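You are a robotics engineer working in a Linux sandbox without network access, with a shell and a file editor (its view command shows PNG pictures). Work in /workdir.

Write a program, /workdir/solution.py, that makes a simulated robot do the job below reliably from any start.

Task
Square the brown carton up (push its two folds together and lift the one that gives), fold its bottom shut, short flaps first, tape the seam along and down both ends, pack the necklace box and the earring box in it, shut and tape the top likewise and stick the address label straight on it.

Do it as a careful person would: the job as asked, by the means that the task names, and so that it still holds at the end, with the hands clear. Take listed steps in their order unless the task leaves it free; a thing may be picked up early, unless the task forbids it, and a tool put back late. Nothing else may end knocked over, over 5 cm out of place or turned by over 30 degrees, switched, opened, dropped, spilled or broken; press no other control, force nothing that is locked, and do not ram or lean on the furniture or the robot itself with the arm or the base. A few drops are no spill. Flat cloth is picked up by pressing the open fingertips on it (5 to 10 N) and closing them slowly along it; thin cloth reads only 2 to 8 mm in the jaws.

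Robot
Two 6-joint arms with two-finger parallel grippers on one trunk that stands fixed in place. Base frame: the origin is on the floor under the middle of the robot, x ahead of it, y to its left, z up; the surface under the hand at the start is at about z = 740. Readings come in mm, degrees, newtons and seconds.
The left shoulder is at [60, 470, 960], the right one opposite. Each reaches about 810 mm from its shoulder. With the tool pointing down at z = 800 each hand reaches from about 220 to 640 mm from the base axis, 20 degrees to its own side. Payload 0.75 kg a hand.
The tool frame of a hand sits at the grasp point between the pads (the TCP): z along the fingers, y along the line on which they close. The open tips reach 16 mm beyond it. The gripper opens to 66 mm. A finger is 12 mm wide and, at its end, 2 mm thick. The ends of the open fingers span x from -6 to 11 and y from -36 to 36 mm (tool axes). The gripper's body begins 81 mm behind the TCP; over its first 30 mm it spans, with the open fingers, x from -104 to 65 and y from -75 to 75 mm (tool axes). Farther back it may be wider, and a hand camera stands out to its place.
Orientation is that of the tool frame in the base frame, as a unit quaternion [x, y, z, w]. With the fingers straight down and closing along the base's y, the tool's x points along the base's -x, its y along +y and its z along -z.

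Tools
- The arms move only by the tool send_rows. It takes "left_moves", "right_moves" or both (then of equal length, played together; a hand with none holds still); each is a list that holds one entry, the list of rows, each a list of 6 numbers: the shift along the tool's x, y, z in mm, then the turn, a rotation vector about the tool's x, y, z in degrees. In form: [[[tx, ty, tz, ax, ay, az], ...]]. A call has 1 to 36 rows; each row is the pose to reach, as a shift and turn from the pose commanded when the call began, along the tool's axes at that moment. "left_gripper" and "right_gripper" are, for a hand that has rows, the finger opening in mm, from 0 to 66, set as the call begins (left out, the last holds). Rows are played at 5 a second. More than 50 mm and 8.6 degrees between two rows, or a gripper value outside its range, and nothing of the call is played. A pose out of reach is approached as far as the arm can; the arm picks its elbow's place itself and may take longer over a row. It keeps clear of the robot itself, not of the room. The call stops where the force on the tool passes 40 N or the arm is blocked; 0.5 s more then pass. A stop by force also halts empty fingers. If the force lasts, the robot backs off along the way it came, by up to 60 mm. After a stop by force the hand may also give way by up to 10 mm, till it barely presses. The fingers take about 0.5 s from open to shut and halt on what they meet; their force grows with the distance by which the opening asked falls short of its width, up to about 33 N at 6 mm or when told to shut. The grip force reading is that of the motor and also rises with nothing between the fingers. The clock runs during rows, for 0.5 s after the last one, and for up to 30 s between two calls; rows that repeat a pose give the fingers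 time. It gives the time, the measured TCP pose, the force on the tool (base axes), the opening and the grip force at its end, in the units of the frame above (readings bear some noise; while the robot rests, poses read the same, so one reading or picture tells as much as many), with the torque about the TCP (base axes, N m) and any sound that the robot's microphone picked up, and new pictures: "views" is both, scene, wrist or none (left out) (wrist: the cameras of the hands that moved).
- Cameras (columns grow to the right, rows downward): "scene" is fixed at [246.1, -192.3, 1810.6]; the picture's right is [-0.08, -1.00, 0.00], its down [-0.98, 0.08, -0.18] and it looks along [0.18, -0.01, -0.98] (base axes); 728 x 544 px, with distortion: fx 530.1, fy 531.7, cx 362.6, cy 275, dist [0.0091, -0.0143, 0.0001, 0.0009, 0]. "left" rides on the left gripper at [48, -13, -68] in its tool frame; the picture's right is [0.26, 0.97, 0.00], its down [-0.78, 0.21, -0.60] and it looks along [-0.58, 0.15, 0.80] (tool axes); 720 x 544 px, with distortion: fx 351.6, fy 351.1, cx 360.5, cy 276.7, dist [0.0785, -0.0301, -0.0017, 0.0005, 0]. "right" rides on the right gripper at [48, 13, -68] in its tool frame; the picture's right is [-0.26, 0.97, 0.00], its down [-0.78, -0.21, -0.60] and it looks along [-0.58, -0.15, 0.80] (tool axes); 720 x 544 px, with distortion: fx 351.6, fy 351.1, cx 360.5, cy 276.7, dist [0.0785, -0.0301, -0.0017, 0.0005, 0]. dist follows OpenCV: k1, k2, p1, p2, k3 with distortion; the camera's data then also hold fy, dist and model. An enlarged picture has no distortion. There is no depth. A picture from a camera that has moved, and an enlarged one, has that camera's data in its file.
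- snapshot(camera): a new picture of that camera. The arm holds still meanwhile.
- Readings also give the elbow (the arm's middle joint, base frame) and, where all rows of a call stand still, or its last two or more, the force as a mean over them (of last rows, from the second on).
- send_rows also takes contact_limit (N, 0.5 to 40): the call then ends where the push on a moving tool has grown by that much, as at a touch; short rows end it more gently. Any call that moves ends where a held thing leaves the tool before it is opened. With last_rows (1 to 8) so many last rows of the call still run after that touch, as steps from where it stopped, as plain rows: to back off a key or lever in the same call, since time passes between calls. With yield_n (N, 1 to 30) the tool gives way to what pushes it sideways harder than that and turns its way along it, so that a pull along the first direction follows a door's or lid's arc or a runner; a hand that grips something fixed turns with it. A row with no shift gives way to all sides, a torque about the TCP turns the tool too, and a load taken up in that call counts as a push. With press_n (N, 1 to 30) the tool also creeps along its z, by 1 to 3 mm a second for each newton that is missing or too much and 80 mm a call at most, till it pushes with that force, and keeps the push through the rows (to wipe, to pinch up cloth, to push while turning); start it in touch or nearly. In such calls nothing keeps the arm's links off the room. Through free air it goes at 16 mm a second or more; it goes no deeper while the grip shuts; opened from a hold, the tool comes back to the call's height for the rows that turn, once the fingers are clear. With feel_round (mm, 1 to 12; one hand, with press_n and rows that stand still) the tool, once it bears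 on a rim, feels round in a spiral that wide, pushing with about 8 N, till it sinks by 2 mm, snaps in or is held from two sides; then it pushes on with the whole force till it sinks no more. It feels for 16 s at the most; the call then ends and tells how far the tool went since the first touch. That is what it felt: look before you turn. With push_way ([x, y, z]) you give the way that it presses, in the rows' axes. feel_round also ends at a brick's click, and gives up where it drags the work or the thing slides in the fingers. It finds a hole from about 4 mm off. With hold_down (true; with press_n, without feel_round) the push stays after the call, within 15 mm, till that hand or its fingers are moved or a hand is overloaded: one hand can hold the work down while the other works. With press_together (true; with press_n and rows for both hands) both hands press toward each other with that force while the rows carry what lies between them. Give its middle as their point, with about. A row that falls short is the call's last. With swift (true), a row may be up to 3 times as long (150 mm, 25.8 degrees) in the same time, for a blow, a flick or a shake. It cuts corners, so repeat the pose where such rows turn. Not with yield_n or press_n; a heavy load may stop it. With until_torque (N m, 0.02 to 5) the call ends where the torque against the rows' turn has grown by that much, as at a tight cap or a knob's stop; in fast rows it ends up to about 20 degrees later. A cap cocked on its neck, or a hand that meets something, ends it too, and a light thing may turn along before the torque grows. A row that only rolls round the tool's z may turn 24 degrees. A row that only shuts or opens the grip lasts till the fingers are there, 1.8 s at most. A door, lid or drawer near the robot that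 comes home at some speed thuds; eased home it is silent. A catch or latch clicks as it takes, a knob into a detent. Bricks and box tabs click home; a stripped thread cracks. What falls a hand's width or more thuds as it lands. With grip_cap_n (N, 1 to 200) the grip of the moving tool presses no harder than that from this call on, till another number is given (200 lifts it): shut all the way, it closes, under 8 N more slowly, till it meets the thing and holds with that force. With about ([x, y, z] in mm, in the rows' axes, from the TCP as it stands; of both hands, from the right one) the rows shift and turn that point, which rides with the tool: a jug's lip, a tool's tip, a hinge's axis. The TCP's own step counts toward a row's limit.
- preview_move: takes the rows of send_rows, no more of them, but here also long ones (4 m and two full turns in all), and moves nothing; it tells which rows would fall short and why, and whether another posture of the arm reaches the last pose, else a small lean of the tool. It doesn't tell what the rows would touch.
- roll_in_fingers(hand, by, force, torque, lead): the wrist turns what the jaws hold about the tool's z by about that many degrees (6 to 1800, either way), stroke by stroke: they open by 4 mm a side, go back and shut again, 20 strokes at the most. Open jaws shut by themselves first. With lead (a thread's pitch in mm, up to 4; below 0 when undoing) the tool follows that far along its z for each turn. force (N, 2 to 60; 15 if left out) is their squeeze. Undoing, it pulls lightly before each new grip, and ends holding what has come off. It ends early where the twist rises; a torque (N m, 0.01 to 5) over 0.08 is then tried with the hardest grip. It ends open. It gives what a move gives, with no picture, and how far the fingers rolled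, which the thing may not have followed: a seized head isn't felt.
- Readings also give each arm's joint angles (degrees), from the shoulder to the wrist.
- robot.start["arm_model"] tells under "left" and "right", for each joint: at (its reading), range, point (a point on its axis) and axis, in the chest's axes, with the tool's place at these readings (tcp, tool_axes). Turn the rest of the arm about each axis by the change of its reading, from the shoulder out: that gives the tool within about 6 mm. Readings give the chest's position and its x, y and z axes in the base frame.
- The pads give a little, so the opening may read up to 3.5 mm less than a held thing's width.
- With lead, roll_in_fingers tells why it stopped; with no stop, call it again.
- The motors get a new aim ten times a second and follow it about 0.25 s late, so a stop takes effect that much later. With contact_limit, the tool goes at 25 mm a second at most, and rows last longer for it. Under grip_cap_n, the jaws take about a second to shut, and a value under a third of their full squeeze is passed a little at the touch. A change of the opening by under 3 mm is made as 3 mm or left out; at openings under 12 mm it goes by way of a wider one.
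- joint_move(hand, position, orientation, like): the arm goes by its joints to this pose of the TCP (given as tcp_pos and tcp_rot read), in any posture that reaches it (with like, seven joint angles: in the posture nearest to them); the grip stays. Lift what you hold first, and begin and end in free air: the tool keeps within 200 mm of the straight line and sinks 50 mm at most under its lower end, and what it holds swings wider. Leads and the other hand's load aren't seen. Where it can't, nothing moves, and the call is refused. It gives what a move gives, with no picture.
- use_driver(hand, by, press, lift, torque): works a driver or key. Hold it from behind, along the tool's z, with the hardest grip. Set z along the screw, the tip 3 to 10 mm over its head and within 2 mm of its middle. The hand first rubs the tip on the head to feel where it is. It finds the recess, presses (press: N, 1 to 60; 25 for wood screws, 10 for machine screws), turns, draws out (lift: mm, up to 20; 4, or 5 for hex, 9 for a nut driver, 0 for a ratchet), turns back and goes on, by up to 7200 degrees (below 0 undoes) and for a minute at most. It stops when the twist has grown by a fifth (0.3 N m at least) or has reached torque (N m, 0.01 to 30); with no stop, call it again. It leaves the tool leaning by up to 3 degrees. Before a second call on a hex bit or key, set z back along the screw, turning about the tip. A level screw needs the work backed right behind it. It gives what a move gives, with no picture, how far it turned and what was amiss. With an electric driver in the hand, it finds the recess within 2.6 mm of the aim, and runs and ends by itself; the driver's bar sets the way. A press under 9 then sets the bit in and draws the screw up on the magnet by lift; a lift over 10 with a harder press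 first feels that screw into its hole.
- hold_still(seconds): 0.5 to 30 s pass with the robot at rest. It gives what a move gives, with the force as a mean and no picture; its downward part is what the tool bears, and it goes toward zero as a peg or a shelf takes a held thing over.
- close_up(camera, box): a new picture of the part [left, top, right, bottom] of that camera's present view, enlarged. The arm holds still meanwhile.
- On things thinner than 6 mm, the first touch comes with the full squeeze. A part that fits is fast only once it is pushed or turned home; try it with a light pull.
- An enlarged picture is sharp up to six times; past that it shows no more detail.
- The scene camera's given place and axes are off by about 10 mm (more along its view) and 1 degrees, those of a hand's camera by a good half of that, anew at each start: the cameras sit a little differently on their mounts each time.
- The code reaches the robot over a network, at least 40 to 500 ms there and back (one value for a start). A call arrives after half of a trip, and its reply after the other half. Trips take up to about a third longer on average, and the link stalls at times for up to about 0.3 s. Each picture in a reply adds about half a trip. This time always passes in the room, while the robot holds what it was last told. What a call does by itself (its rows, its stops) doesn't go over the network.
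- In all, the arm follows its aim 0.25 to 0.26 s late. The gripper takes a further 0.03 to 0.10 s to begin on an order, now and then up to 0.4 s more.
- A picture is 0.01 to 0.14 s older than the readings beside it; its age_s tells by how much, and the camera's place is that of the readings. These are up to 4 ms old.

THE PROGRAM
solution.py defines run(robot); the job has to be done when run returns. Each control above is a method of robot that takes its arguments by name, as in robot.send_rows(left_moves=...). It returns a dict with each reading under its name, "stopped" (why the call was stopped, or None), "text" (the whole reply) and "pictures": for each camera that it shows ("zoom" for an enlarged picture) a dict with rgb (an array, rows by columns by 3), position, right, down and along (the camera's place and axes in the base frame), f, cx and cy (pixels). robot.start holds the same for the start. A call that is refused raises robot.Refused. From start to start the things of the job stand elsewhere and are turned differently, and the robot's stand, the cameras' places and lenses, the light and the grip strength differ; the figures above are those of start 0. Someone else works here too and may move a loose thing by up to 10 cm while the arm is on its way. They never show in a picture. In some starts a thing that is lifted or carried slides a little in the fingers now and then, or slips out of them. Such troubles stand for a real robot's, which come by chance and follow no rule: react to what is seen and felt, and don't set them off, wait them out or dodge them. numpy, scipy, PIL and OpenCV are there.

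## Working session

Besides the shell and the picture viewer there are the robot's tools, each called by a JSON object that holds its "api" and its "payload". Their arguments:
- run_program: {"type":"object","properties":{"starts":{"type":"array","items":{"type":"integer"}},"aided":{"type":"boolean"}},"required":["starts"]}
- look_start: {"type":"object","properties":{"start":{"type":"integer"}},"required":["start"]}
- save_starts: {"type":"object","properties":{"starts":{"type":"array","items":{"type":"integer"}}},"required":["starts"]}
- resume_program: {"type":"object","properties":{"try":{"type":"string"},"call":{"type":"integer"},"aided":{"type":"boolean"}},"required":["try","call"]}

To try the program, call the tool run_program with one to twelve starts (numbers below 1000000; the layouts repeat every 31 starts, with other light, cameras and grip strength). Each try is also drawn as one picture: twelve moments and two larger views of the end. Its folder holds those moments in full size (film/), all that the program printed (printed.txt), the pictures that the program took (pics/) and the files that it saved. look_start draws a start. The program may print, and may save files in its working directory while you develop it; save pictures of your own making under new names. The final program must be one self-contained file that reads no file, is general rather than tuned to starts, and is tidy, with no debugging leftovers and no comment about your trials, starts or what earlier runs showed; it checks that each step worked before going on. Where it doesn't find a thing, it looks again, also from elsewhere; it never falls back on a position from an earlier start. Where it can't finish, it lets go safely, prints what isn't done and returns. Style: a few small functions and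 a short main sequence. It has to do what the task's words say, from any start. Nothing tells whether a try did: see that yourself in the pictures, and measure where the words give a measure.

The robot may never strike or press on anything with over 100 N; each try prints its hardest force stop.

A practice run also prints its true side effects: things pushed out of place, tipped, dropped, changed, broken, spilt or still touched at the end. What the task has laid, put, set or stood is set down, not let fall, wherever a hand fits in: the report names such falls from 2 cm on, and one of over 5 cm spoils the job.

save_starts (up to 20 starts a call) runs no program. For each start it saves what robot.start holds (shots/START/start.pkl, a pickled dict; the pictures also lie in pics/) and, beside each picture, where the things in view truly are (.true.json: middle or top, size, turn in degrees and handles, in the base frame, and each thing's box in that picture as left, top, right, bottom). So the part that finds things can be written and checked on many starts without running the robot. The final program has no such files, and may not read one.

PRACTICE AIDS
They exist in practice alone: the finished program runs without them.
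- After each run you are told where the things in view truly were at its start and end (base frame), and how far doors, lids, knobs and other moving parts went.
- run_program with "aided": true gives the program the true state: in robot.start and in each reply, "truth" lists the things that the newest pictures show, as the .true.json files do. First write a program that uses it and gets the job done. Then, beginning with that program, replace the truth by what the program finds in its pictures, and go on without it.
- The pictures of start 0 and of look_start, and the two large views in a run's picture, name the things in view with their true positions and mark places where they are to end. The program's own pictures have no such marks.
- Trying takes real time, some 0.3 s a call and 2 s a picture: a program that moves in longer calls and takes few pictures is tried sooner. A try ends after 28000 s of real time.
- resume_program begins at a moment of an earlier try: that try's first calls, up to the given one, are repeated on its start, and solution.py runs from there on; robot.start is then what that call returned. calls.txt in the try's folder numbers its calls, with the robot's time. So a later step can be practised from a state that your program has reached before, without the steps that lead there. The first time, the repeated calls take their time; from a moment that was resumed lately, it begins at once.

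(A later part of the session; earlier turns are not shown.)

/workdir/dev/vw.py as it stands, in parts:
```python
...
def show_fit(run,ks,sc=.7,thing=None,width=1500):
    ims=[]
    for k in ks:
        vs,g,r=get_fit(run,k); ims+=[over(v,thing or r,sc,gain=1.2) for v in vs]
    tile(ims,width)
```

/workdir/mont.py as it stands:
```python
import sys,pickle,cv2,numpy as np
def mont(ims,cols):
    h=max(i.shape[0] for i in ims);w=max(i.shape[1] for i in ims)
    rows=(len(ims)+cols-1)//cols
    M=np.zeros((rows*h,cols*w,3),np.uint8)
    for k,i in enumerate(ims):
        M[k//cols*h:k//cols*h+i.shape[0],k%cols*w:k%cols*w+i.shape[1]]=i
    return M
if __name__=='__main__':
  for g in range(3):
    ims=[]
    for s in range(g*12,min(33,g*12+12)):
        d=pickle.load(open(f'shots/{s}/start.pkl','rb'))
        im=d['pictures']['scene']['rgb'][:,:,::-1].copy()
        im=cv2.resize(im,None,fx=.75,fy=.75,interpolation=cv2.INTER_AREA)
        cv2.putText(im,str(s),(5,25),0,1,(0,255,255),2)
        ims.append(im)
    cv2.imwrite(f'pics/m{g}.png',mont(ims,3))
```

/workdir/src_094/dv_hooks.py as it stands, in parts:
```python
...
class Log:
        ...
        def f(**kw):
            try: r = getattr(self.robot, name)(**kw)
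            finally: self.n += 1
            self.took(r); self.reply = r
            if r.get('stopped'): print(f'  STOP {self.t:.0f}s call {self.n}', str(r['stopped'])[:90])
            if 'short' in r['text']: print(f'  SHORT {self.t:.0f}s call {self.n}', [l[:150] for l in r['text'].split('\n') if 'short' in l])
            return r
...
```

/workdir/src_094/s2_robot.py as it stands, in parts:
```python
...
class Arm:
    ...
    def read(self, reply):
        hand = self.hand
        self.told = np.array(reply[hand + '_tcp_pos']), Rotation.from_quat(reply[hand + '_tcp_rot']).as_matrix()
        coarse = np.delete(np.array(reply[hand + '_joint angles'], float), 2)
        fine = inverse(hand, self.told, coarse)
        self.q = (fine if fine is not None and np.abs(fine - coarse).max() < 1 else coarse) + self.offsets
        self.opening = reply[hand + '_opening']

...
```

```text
truly, parts that move: brown carton back bottom flap turns from 90 (shut) to 0 (open) degrees: 0 at the start, -2.8 to 90.6 on the way, 90 at the end; brown carton front bottom flap turns from 90 (shut) to 0 (open) degrees: 0 at the start, -2.2 to 90.5 on the way, 90 at the end; brown carton left bottom flap turns from 90 (shut) to 0 (open) degrees: 0 at the start, 0 to 160 on the way, 89.7 at the end; brown carton back wall turns from 90 (shut) to 0 (open) degrees: 178 at the start, 45 to 178 on the way, 92 at the end; brown carton left wall turns from 90 (shut) to 0 (open) degrees: 2 at the start, 2 to 135 on the way, 88 at the end; brown carton back top flap turns from 90 (shut) to 0 (open) degrees: 0 at the start, -37.8 to 90.5 on the way, 90.3 at the end; brown carton left top flap turns from 90 (shut) to 0 (open) degrees: 0 at the start, 0 to 143.9 on the way, 90 at the end; brown carton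 front top flap turns from 90 (shut) to 0 (open) degrees: 0 at the start, -38.9 to 90.4 on the way, 90.3 at the end
  STOP 1264s call 618 stopped in row 2 (left hand): the arm was blocked (hand on something outside); the command
  call 620 ['peel_label', 'settle', 'settle', 'play']
Trying again: stopped in row 2 (left hand): the arm was blocked (hand on something outside).
ALL STEPS RAN
calls 711 robot s 1415 real s 1802 cpu 126 MB 404

start 24: the program ran to its end; ended at 611 s after 303 calls; force stops 5, the hardest at 40 N; side effects: necklace box is still touched; picture: runs/094_start24/film.png
truly, at the start (base frame, mm): brown carton middle [406.0, -10.0, 742.0], turned -68.0 degrees; necklace box middle [398.0, 215.0, 755.0], turned 90.0 degrees; brown carton inside top [365.0, -26.0, 818.0], turned -68.0 degrees; earring box middle [417.0, 301.0, 757.0], turned -179.0 degrees; address label middle [543.0, 224.0, 815.0], turned -76.0 degrees; brown carton left bottom flap middle [316.0, -13.0, 748.0], turned to 0.0 degrees (shut 90.0, open 0.0); label feeder middle [580.0, 233.0, 777.0], turned -76.0 degrees; brown carton front bottom flap middle [324.0, -43.0, 742.0], turned to 0.0 degrees (shut 90.0, open 0.0); brown carton left wall middle [395.0, 18.0, 748.0], turned to 2.0 degrees (shut 90.0, open 0.0); brown carton back bottom flap middle [379.0, -182.0, 751.0], turned to 0.0 degrees (shut 90.0, open 0.0); brown carton left top flap middle [474.0, 49.0, 748.0], turned to 0.0 degrees (shut 90.0, open 0.0); brown carton back wall middle [462.0, -149.0, 751.0], turned to 178.0 degrees (shut 90.0, open 0.0); duster middle [386.0, 502.0, 760.0], its own corners [[372.0, 521.0, 741.0], [335.0, 430.0, 746.0], [440.0, 440.0, 741.0], [442.0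, 612.0, 741.0]], 18% lying open; brown carton front top flap middle [489.0, 23.0, 742.0], turned to 0.0 degrees (shut 90.0, open 0.0); brown carton back top flap middle [544.0, -117.0, 751.0], turned to 0.0 degrees (shut 90.0, open 0.0)
truly, at the end (base frame, mm): brown carton middle [388.0, 69.0, 742.0], turned -89.0 degrees; necklace box middle [410.0, 209.0, 762.0], turned 93.0 degrees; brown carton inside top [343.0, 68.0, 818.0], turned -89.0 degrees; earring box middle [417.0, 301.0, 757.0], turned -179.0 degrees; address label middle [543.0, 224.0, 815.0], turned -76.0 degrees; brown carton left wall middle [388.0, 112.0, 787.0], turned to 33.4 degrees (shut 90.0, open 0.0); brown carton right wall middle [390.0, -100.0, 783.0], turned to 33.4 degrees (shut 90.0, open 0.0); brown carton left bottom flap middle [303.0, 111.0, 786.0], turned to 0.2 degrees (shut 90.0, open 0.0); brown carton right bottom flap middle [305.0, -100.0, 784.0], turned to 1.0 degrees (shut 90.0, open 0.0); brown carton back wall middle [389.0, -57.0, 828.0], turned to 146.6 degrees (shut 90.0, open 0.0); brown carton back bottom flap middle [300.0, -57.0, 828.0], turned to 0.0 degrees (shut 90.0, open 0.0); brown carton left top flap middle [472.0, 113.0, 786.0], turned to 0.2 degrees (shut 90.0, open 0.0); brown carton right top flap middle [475.0, -99.0, 784.0], turned to 0.6 degrees (shut 90.0, open 0.0); brown carton front bottom flap middle [299.0, 68.0, 742.0], turned to 0.4 degrees (shut 90.0, open 0.0); brown carton back top flap middle [478.0, -56.0, 829.0], turned to -1.1 degrees (shut 90.0, open 0.0); brown carton front top flap middle [477.0, 70.0, 742.0], turned to 0.3 degrees (shut 90.0, open 0.0)
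truly, parts that move: brown carton left bottom flap turns from 90 (shut) to 0 (open) degrees: 0 at the start, 0 to 0.2 on the way, 0.2 at the end; brown carton front bottom flap turns from 90 (shut) to 0 (open) degrees: 0 at the start, 0 to 0.5 on the way, 0.4 at the end; brown carton left wall turns from 90 (shut) to 0 (open) degrees: 2 at the start, 2 to 91.7 on the way, 33.4 at the end; brown carton back bottom flap turns from 90 (shut) to 0 (open) degrees: 0 at the start, 0 to 0 on the way, 0 at the end; brown carton left top flap turns from 90 (shut) to 0 (open) degrees: 0 at the start, 0 to 0.2 on the way, 0.2 at the end; brown carton back wall turns from 90 (shut) to 0 (open) degrees: 178 at the start, 88.3 to 178 on the way, 146.6 at the end; brown carton front top flap turns from 90 (shut) to 0 (open) degrees: 0 at the start, 0 to 0.4 on the way, 0.3 at the end; brown carton back top flap turns from 90 (shut) to 0 (open) degrees: 0 at the start, -1.3 to 0 on the way, -1.1 at the end
  STOP 363s call 166 stopped in row 11 (left hand): the force on the tool passed its limit at 40 N (the reading
  call 168 ['<genexpr>', 'opens', 'follow', 'play']
Trying again: stopped in row 11 (left hand): the force on the tool passed its limit at 40 N (the readings are from after the stop).
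  STOP 419s call 196 stopped in row 12 (left hand): the force on the tool passed its limit at 40 N (the reading
  call 198 ['<genexpr>', 'opens', 'follow', 'play']
Trying again: stopped in row 12 (left hand): the force on the tool passed its limit at 40 N (the readings are from after the stop).
  STOP 476s call 226 stopped in row 13 (left hand): the force on the tool passed its limit at 40 N (the reading
  call 228 ['<genexpr>', 'opens', 'follow', 'play']
Trying again: stopped in row 13 (left hand): the force on the tool passed its limit at 40 N (the readings are from after the stop).
  STOP 532s call 256 stopped in row 13 (left hand): the force on the tool passed its limit at 40 N (the reading
  call 258 ['<genexpr>', 'opens', 'follow', 'play']
Trying again: stopped in row 13 (left hand): the force on the tool passed its limit at 40 N (the readings are from after the stop).
  STOP 608s call 298 stopped in row 11 (left hand): the force on the tool passed its limit at 40 N (the reading
  call 300 ['<genexpr>', 'opens', 'follow', 'play']
FAILED 2 square the carton up Trouble('stopped in row 11 (left hand): the force on the tool passed its limit at 40 N (the readings are from after the stop)')
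calls 303 robot s 610 real s 763 cpu 99 MB 493

start 28: the program ran to its end; ended at 1395 s after 687 calls; force stops 0; side effects: none; picture: runs/094_start28/film.png
truly, at the start (base frame, mm): brown carton middle [405.0, -78.0, 742.0], turned -81.0 degrees; necklace box middle [316.0, 142.0, 755.0], turned 155.0 degrees; brown carton inside top [361.0, -85.0, 818.0], turned -81.0 degrees; earring box middle [445.0, 137.0, 757.0], turned -52.0 degrees; address label middle [586.0, 148.0, 815.0], turned -69.0 degrees; brown carton front bottom flap middle [317.0, -91.0, 742.0], turned to 0.0 degrees (shut 90.0, open 0.0); brown carton left bottom flap middle [317.0, -61.0, 748.0], turned to 0.0 degrees (shut 90.0, open 0.0); brown carton back bottom flap middle [340.0, -240.0, 751.0], turned to 0.0 degrees (shut 90.0, open 0.0); brown carton left wall middle [401.0, -48.0, 748.0], turned to 2.0 degrees (shut 90.0, open 0.0); brown carton back wall middle [428.0, -226.0, 751.0], turned to 178.0 degrees (shut 90.0, open 0.0); brown carton left top flap middle [485.0, -35.0, 748.0], turned to 0.0 degrees (shut 90.0, open 0.0); brown carton front top flap middle [493.0, -64.0, 742.0], turned to 0.0 degrees (shut 90.0, open 0.0); brown carton back top flap middle [516.0, -213.0, 751.0], turned to 0.0 degrees (shut 90.0, open 0.0); red tape gun middle [457.0, -449.0, 769.0], turned 7.0 degrees; duster middle [386.0, 452.0, 760.0], its own corners [[372.0, 471.0, 741.0], [335.0, 380.0, 746.0], [440.0, 390.0, 741.0], [442.0, 562.0, 741.0]], 18% lying open; label feeder middle [621.0, 161.0, 777.0], turned -69.0 degrees
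truly, at the end (base frame, mm): brown carton middle [446.0, 0.0, 792.0], turned -54.0 degrees; address label middle [416.0, -28.0, 845.0], turned -144.0 degrees
truly, parts that move: brown carton front bottom flap turns from 90 (shut) to 0 (open) degrees: 0 at the start, -2.1 to 90.4 on the way, 90 at the end; brown carton left bottom flap turns from 90 (shut) to 0 (open) degrees: 0 at the start, 0 to 158.6 on the way, 89.7 at the end; brown carton back bottom flap turns from 90 (shut) to 0 (open) degrees: 0 at the start, -3.8 to 90.4 on the way, 90 at the end; brown carton left wall turns from 90 (shut) to 0 (open) degrees: 2 at the start, 2 to 135 on the way, 88.3 at the end; brown carton back wall turns from 90 (shut) to 0 (open) degrees: 178 at the start, 45 to 178 on the way, 91.7 at the end; brown carton left top flap turns from 90 (shut) to 0 (open) degrees: 0 at the start, 0 to 161.6 on the way, 94.6 at the end; brown carton front top flap turns from 90 (shut) to 0 (open) degrees: 0 at the start, -38.5 to 90.5 on the way, 90.4 at the end; brown carton back top flap turns from 90 (shut) to 0 (open) degrees: 0 at the start, -39.4 to 90.4 on the way, 90.2 at the end
  STOP 462s call 243 stopped in row 2 (right hand): the held thing left the tool; the commanded pose is now the
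  STOP 1054s call 520 stopped in row 2 (right hand): the held thing left the tool; the commanded pose is now the
ALL STEPS RAN
calls 687 robot s 1393 real s 1764 cpu 120 MB 399

start 29: the program ran to its end; ended at 1401 s after 666 calls; force stops 0; side effects: none; picture: runs/094_start29/film.png
truly, at the start (base frame, mm): brown carton middle [471.0, -64.0, 742.0], turned -99.0 degrees; necklace box middle [466.0, 141.0, 755.0], turned -157.0 degrees; brown carton inside top [427.0, -57.0, 818.0], turned -99.0 degrees; earring box middle [449.0, 306.0, 757.0], turned -95.0 degrees; address label middle [591.0, 161.0, 815.0], turned -63.0 degrees; brown carton front bottom flap middle [383.0, -50.0, 742.0], turned to 0.0 degrees (shut 90.0, open 0.0); brown carton left bottom flap middle [392.0, -21.0, 748.0], turned to 0.0 degrees (shut 90.0, open 0.0); brown carton back bottom flap middle [359.0, -198.0, 751.0], turned to 0.0 degrees (shut 90.0, open 0.0); brown carton left wall middle [476.0, -35.0, 748.0], turned to 2.0 degrees (shut 90.0, open 0.0); brown carton back wall middle [447.0, -212.0, 751.0], turned to 178.0 degrees (shut 90.0, open 0.0); brown carton left top flap middle [559.0, -48.0, 748.0], turned to 0.0 degrees (shut 90.0, open 0.0); brown carton front top flap middle [558.0, -79.0, 742.0], turned to 0.0 degrees (shut 90.0, open 0.0); brown carton back top flap middle [534.0, -227.0, 751.0], turned to 0.0 degrees (shut 90.0, open 0.0); label feeder middle [625.0, 178.0, 777.0], turned -63.0 degrees
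truly, at the end (base frame, mm): brown carton middle [467.0, 27.0, 792.0], turned -49.0 degrees; address label middle [440.0, 6.0, 845.0], turned -138.0 degrees
truly, parts that move: brown carton front bottom flap turns from 90 (shut) to 0 (open) degrees: 0 at the start, -2.2 to 90.5 on the way, 90 at the end; brown carton left bottom flap turns from 90 (shut) to 0 (open) degrees: 0 at the start, 0 to 158.2 on the way, 89.7 at the end; brown carton back bottom flap turns from 90 (shut) to 0 (open) degrees: 0 at the start, -5.1 to 90.5 on the way, 90 at the end; brown carton left wall turns from 90 (shut) to 0 (open) degrees: 2 at the start, 2 to 135 on the way, 87.7 at the end; brown carton back wall turns from 90 (shut) to 0 (open) degrees: 178 at the start, 45 to 178 on the way, 92.3 at the end; brown carton left top flap turns from 90 (shut) to 0 (open) degrees: 0 at the start, 0 to 158.6 on the way, 96.3 at the end; brown carton front top flap turns from 90 (shut) to 0 (open) degrees: 0 at the start, -40.9 to 90.5 on the way, 90.4 at the end; brown carton back top flap turns from 90 (shut) to 0 (open) degrees: 0 at the start, -40.6 to 90.4 on the way, 90.2 at the end
ALL STEPS RAN
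calls 666 robot s 1399 real s 1791 cpu 120 MB 397

start 26: the program ran to its end; ended at 1501 s after 744 calls; force stops 0; side effects: none; picture: runs/094_start26/film.png
truly, at the start (base frame, mm): brown carton middle [424.0, -93.0, 742.0], turned -71.0 degrees; necklace box middle [471.0, 117.0, 755.0], turned -5.0 degrees; brown carton inside top [382.0, -108.0, 818.0], turned -71.0 degrees; earring box middle [377.0, 137.0, 757.0], turned -53.0 degrees; address label middle [573.0, 122.0, 815.0], turned -76.0 degrees; brown carton back bottom flap middle [389.0, -264.0, 751.0], turned to 0.0 degrees (shut 90.0, open 0.0); brown carton front bottom flap middle [340.0, -123.0, 742.0], turned to 0.0 degrees (shut 90.0, open 0.0); brown carton back wall middle [473.0, -235.0, 751.0], turned to 178.0 degrees (shut 90.0, open 0.0); brown carton left bottom flap middle [334.0, -93.0, 748.0], turned to 0.0 degrees (shut 90.0, open 0.0); brown carton left wall middle [414.0, -65.0, 748.0], turned to 2.0 degrees (shut 90.0, open 0.0); brown carton back top flap middle [557.0, -206.0, 751.0], turned to 0.0 degrees (shut 90.0, open 0.0); brown carton front top flap middle [508.0, -64.0, 742.0], turned to 0.0 degrees (shut 90.0, open 0.0); brown carton left top flap middle [495.0, -37.0, 748.0], turned to 0.0 degrees (shut 90.0, open 0.0); duster middle [436.0, 402.0, 760.0], its own corners [[422.0, 421.0, 741.0], [385.0, 330.0, 746.0], [490.0, 340.0, 741.0], [492.0, 512.0, 741.0]], 18% lying open; label feeder middle [609.0, 131.0, 777.0], turned -76.0 degrees
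truly, at the end (base frame, mm): brown carton middle [465.0, 27.0, 792.0], turned -46.0 degrees; address label middle [438.0, 0.0, 845.0], turned -136.0 degrees
truly, parts that move: brown carton back bottom flap turns from 90 (shut) to 0 (open) degrees: 0 at the start, -3.8 to 90.6 on the way, 90 at the end; brown carton front bottom flap turns from 90 (shut) to 0 (open) degrees: 0 at the start, -2.2 to 90.5 on the way, 90 at the end; brown carton back wall turns from 90 (shut) to 0 (open) degrees: 178 at the start, 45 to 178 on the way, 92.5 at the end; brown carton left bottom flap turns from 90 (shut) to 0 (open) degrees: 0 at the start, 0 to 162.6 on the way, 89.7 at the end; brown carton left wall turns from 90 (shut) to 0 (open) degrees: 2 at the start, 2 to 135 on the way, 87.5 at the end; brown carton back top flap turns from 90 (shut) to 0 (open) degrees: 0 at the start, -39.1 to 90.3 on the way, 90.2 at the end; brown carton front top flap turns from 90 (shut) to 0 (open) degrees: 0 at the start, -38.8 to 90.3 on the way, 90.3 at the end; brown carton left top flap turns from 90 (shut) to 0 (open) degrees: 0 at the start, 0 to 144 on the way, 90 at the end
  call 77 ['make_room', 'clear_the_way', 'pick_item']
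Trying again: the earring box has moved.
  call 107 ['make_room', 'clear_the_way', 'pick_item']
Trying again: the necklace box has moved.
  STOP 494s call 282 stopped in row 2 (right hand): the held thing left the tool; the commanded pose is now the
ALL STEPS RAN
calls 744 robot s 1498 real s 1919 cpu 145 MB 412

start 12: the program ran to its end; ended at 1707 s after 708 calls; force stops 1, the hardest at 40 N; side effects: carton back bottom is still touched; picture: runs/094_start12/film.png
truly, at the start (base frame, mm): brown carton middle [502.0, -131.0, 742.0], turned -117.0 degrees; necklace box middle [397.0, 148.0, 755.0], turned 124.0 degrees; brown carton inside top [462.0, -111.0, 818.0], turned -117.0 degrees; earring box middle [541.0, 213.0, 757.0], turned -92.0 degrees; address label middle [605.0, 92.0, 815.0], turned -95.0 degrees; brown carton back bottom flap middle [356.0, -225.0, 751.0], turned to 0.0 degrees (shut 90.0, open 0.0); brown carton front bottom flap middle [423.0, -91.0, 742.0], turned to 0.0 degrees (shut 90.0, open 0.0); brown carton left bottom flap middle [440.0, -66.0, 748.0], turned to 0.0 degrees (shut 90.0, open 0.0); brown carton back wall middle [435.0, -265.0, 751.0], turned to 178.0 degrees (shut 90.0, open 0.0); brown carton left wall middle [516.0, -104.0, 748.0], turned to 2.0 degrees (shut 90.0, open 0.0); duster middle [435.0, 452.0, 760.0], its own corners [[422.0, 471.0, 741.0], [384.0, 380.0, 746.0], [490.0, 391.0, 741.0], [491.0, 562.0, 741.0]], 18% lying open; label feeder middle [643.0, 89.0, 777.0], turned -95.0 degrees; brown carton back top flap middle [514.0, -305.0, 751.0], turned to 0.0 degrees (shut 90.0, open 0.0); brown carton left top flap middle [592.0, -142.0, 748.0], turned to 0.0 degrees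 (shut 90.0, open 0.0); brown carton front top flap middle [582.0, -171.0, 742.0], turned to 0.0 degrees (shut 90.0, open 0.0)
truly, at the end (base frame, mm): brown carton middle [281.0, -71.0, 735.0], turned -90.0 degrees; necklace box middle [409.0, 242.0, 755.0], turned -135.0 degrees; earring box middle [541.0, 213.0, 757.0], turned -92.0 degrees; address label middle [605.0, 92.0, 815.0], turned -95.0 degrees; brown carton back top flap middle [293.0, -78.0, 911.0], turned to 1.2 degrees (shut 90.0, open 0.0); brown carton back wall middle [213.0, -78.0, 873.0], turned to 92.6 degrees (shut 90.0, open 0.0); brown carton left top flap middle [323.0, 33.0, 842.0], turned to -0.2 degrees (shut 90.0, open 0.0); brown carton right top flap middle [323.0, -181.0, 841.0], turned to 1.1 degrees (shut 90.0, open 0.0); brown carton left wall middle [247.0, 32.0, 804.0], turned to 87.4 degrees (shut 90.0, open 0.0); brown carton back bottom flap middle [184.0, -78.0, 816.0], turned to 89.5 degrees (shut 90.0, open 0.0); brown carton right wall middle [247.0, -181.0, 804.0], turned to 87.4 degrees (shut 90.0, open 0.0); brown carton front top flap middle [360.0, -71.0, 775.0], turned to 1.1 degrees (shut 90.0, open 0.0)
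truly, parts that move: brown carton back bottom flap turns from 90 (shut) to 0 (open) degrees: 0 at the start, -3.1 to 90.4 on the way, 89.5 at the end; brown carton front bottom flap turns from 90 (shut) to 0 (open) degrees: 0 at the start, -2.2 to 90.4 on the way, 90.2 at the end; brown carton left bottom flap turns from 90 (shut) to 0 (open) degrees: 0 at the start, 0 to 150.8 on the way, 89.9 at the end; brown carton back wall turns from 90 (shut) to 0 (open) degrees: 178 at the start, 45 to 178 on the way, 92.6 at the end; brown carton left wall turns from 90 (shut) to 0 (open) degrees: 2 at the start, 2 to 135 on the way, 87.4 at the end; brown carton back top flap turns from 90 (shut) to 0 (open) degrees: 0 at the start, -0.8 to 6.4 on the way, 1.2 at the end; brown carton left top flap turns from 90 (shut) to 0 (open) degrees: 0 at the start, -0.3 to 0 on the way, -0.2 at the end; brown carton front top flap turns from 90 (shut) to 0 (open) degrees: 0 at the start, 0 to 2.6 on the way, 1.1 at the end
  SHORT 209s call 118 ["left hand out of reach, approached as far as the arm can: row 27 (row 27: the arm can't take that pose from this posture; short by 23.0 mm and 4.0 deg"]
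  call 176 ['square_carton', 'square_up']
Trying again: the carton does not open.
  call 270 ['square_carton', 'square_up']
Trying again: the carton does not open.
  STOP 1181s call 565 stopped in row 18 (right hand): the force on the tool passed its limit at 40 N (the readin
  call 567 ['turn_over', 'clasp', 'follow', 'play']
Trying again: stopped in row 18 (right hand): the force on the tool passed its limit at 40 N (the readings are from after the stop).
  call 618 ['turn_over', 'leave', '_logged_measure', 'measure']
Trying again: the carton is not seen.
  call 645 ['recover', 'find', 'search']
Trying again: the carton was not found.
  call 675 ['recover', 'find', 'search']
Trying again: the carton was not found.
  call 705 ['recover', 'find', 'search']
FAILED 4 turn the carton over Lost('the carton was not found')
calls 708 robot s 1675 real s 2784 cpu 1031 MB 738
```

```bash
cd /workdir; W=170 ./lg 094_start17 40 140 xxx | head -32; python3 - <<'E'
exec(open('dev/vw.py').read())
F=pickle.load(open('runs/094_start17/fits.pkl','rb'))
ks=[k for k,f in enumerate(F) if 'drag_flat' in f[5]][:1]; print(ks)
show_fit('094_start17',[9]+ks,.6)
E
```

```text
42 F1 search<survey label [517 183 24] q0.79 s2.3 rls err [-11.1 4.9 0.8]
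47 F3 search<survey tape g [477 -458 9] q0.71 s2 ls no truth
52 F5 search<survey neckla [354 95 -6] q0.94 s2 rs err [-10.8 4 0.6]
57 F7 search<survey earrin [349 186 65] q0.80 s1.7 rs err [-11.7 3.6 0.5]
63 F9 search<survey [392 -188 -78] q0.38 s2.4 rls err [-10.6 2.3 -0.2] yaw 0.4 tilt 0 flaps [0,0,0,0]/[-,-,-,-]
63 edges 235 310
63 == 1 make room
63 DRAG_GUN
63 plan drag_gun r 27 (1,0)
67 F10 e<drag_gun tape g [478 -457 10] q0.68 s2.7 rls err [-5.1 0.4 0.6]
78 F11 find<release_gun tape g [482 -613 5] q0.60 s2.8 rls err [-6.2 1.5 3.4]
79 PICK_ITEM necklace box
79 plan best l 9 (180,0,16)
83 F12 e<pick_item neckla [356 97 -6] q0.90 s1.9 rls err [-9.4 6.5 0.6]
90 F13 pick_item<clear_the_way neckla [355 95 -5] q0.84 s1.8 rls err [-10 4.4 1.6]
93 SET_ITEM_DOWN
93 plan set_item_down l 24 ()
105 F14 l<set_item_down neckla [291 253 45] q0.93 s1.2 rs err [-14 4.2 1 ]
105 == 2 square the up
105 DRAG_FLAT
105 plan drag_flat l 11 (-150,30,75,90)
105 plan drag_flat r 23 (150,30,90,0)
110 F15 e<drag_flat [392 -188 -77] q0.32 s1.3 rls err [-10.3 2.1 -0.3] yaw 0.7 tilt 0 shear 2/2 flaps [0,0,0,0]/[-,0,0,0]
110 TROUBLE Lost('the is not seen') ['square_carton:2303','drag_flat:1588','engage:1331','_logged_measure:2518','measure:1276']
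113 views 60 {'brown carton': ([387,-117,742],-78,0),'necklace box': ([305,249,755],134,0),'earring box': ([361,182,757],154,0),'red tape gun': ([488,-615,769],2,0)}
113 RECOVER
124 F16 find<recover [392 -188 -78] q0.38 s2.4 rls err [-10.6 2.3 -0.2] yaw 0.4 tilt 0 flaps [0,0,0,0]/[-,-,-,-]
126 F17 find<recover tape g [489 -618 1] q0.63 s2 ls no truth
128 F18 find<find_item earrin [349 187 65] q0.87 s2 rs err [-12.1 5.5 0.5]
128 packed earring box False (array([-368 ,10.9,-48.8]),-38,0)
130 F19 find<find_item neckla [292 252 45] q0.92 s2 rs err [-12.8 3.4 1 ]
130 packed necklace box False (array([-445.4,8.9,-8.5]),-58,0)
[15]
```

View /workdir/pics/a.png

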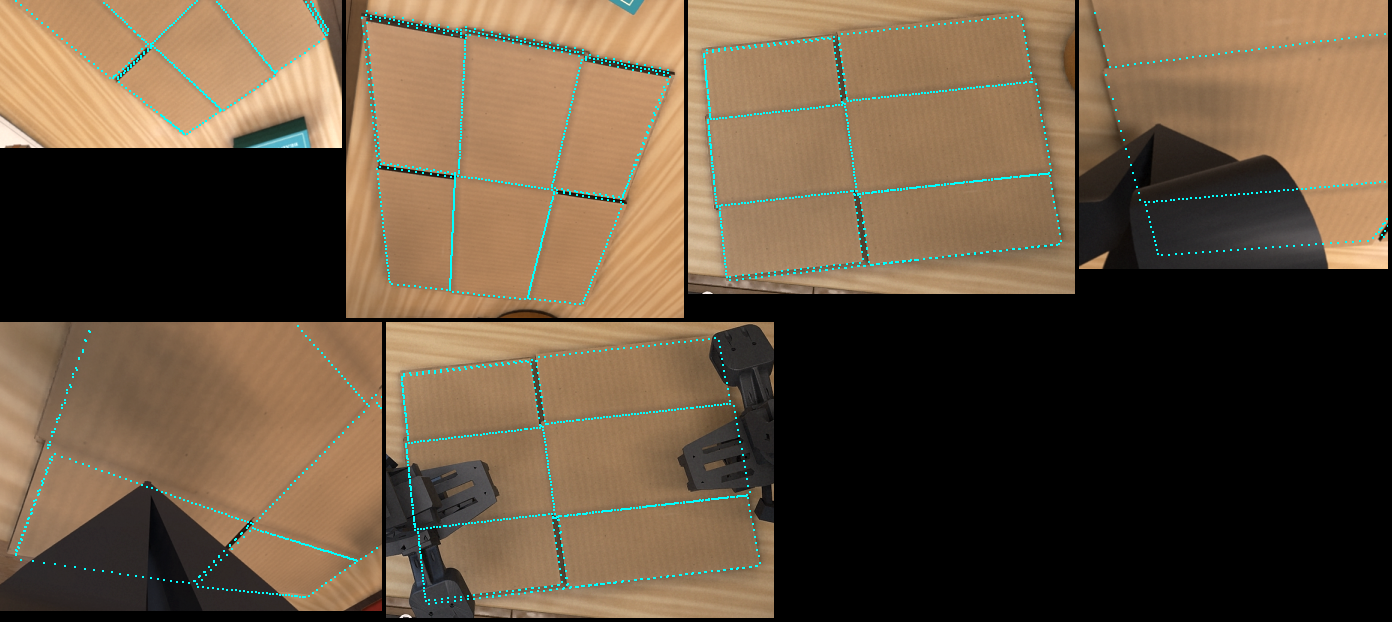

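```bash
cd /workdir; ls; wc -l src/*
```

```text
__pycache__
dev
lg
mk
mkr
mks
mont.py
out
pics
runs
shots
show
solution.py
src
src_089
src_090
src_091
src_092
src_093
src_094
start0
summ.py
    16 src/dv_b1.py
    28 src/dv_hooks.py
   131 src/dv_run.py
    20 src/dv_survey.py
   204 src/s1_geometry.py
   214 src/s2_robot.py
   205 src/s3_room.py
   132 src/s4_calib.py
   210 src/s5_vision.py
   232 src/s6_things.py
   156 src/s7_senses.py
   542 src/s8_a_carton.py
   373 src/s8_b_tape.py
   163 src/s9_main.py
  2626 total
```

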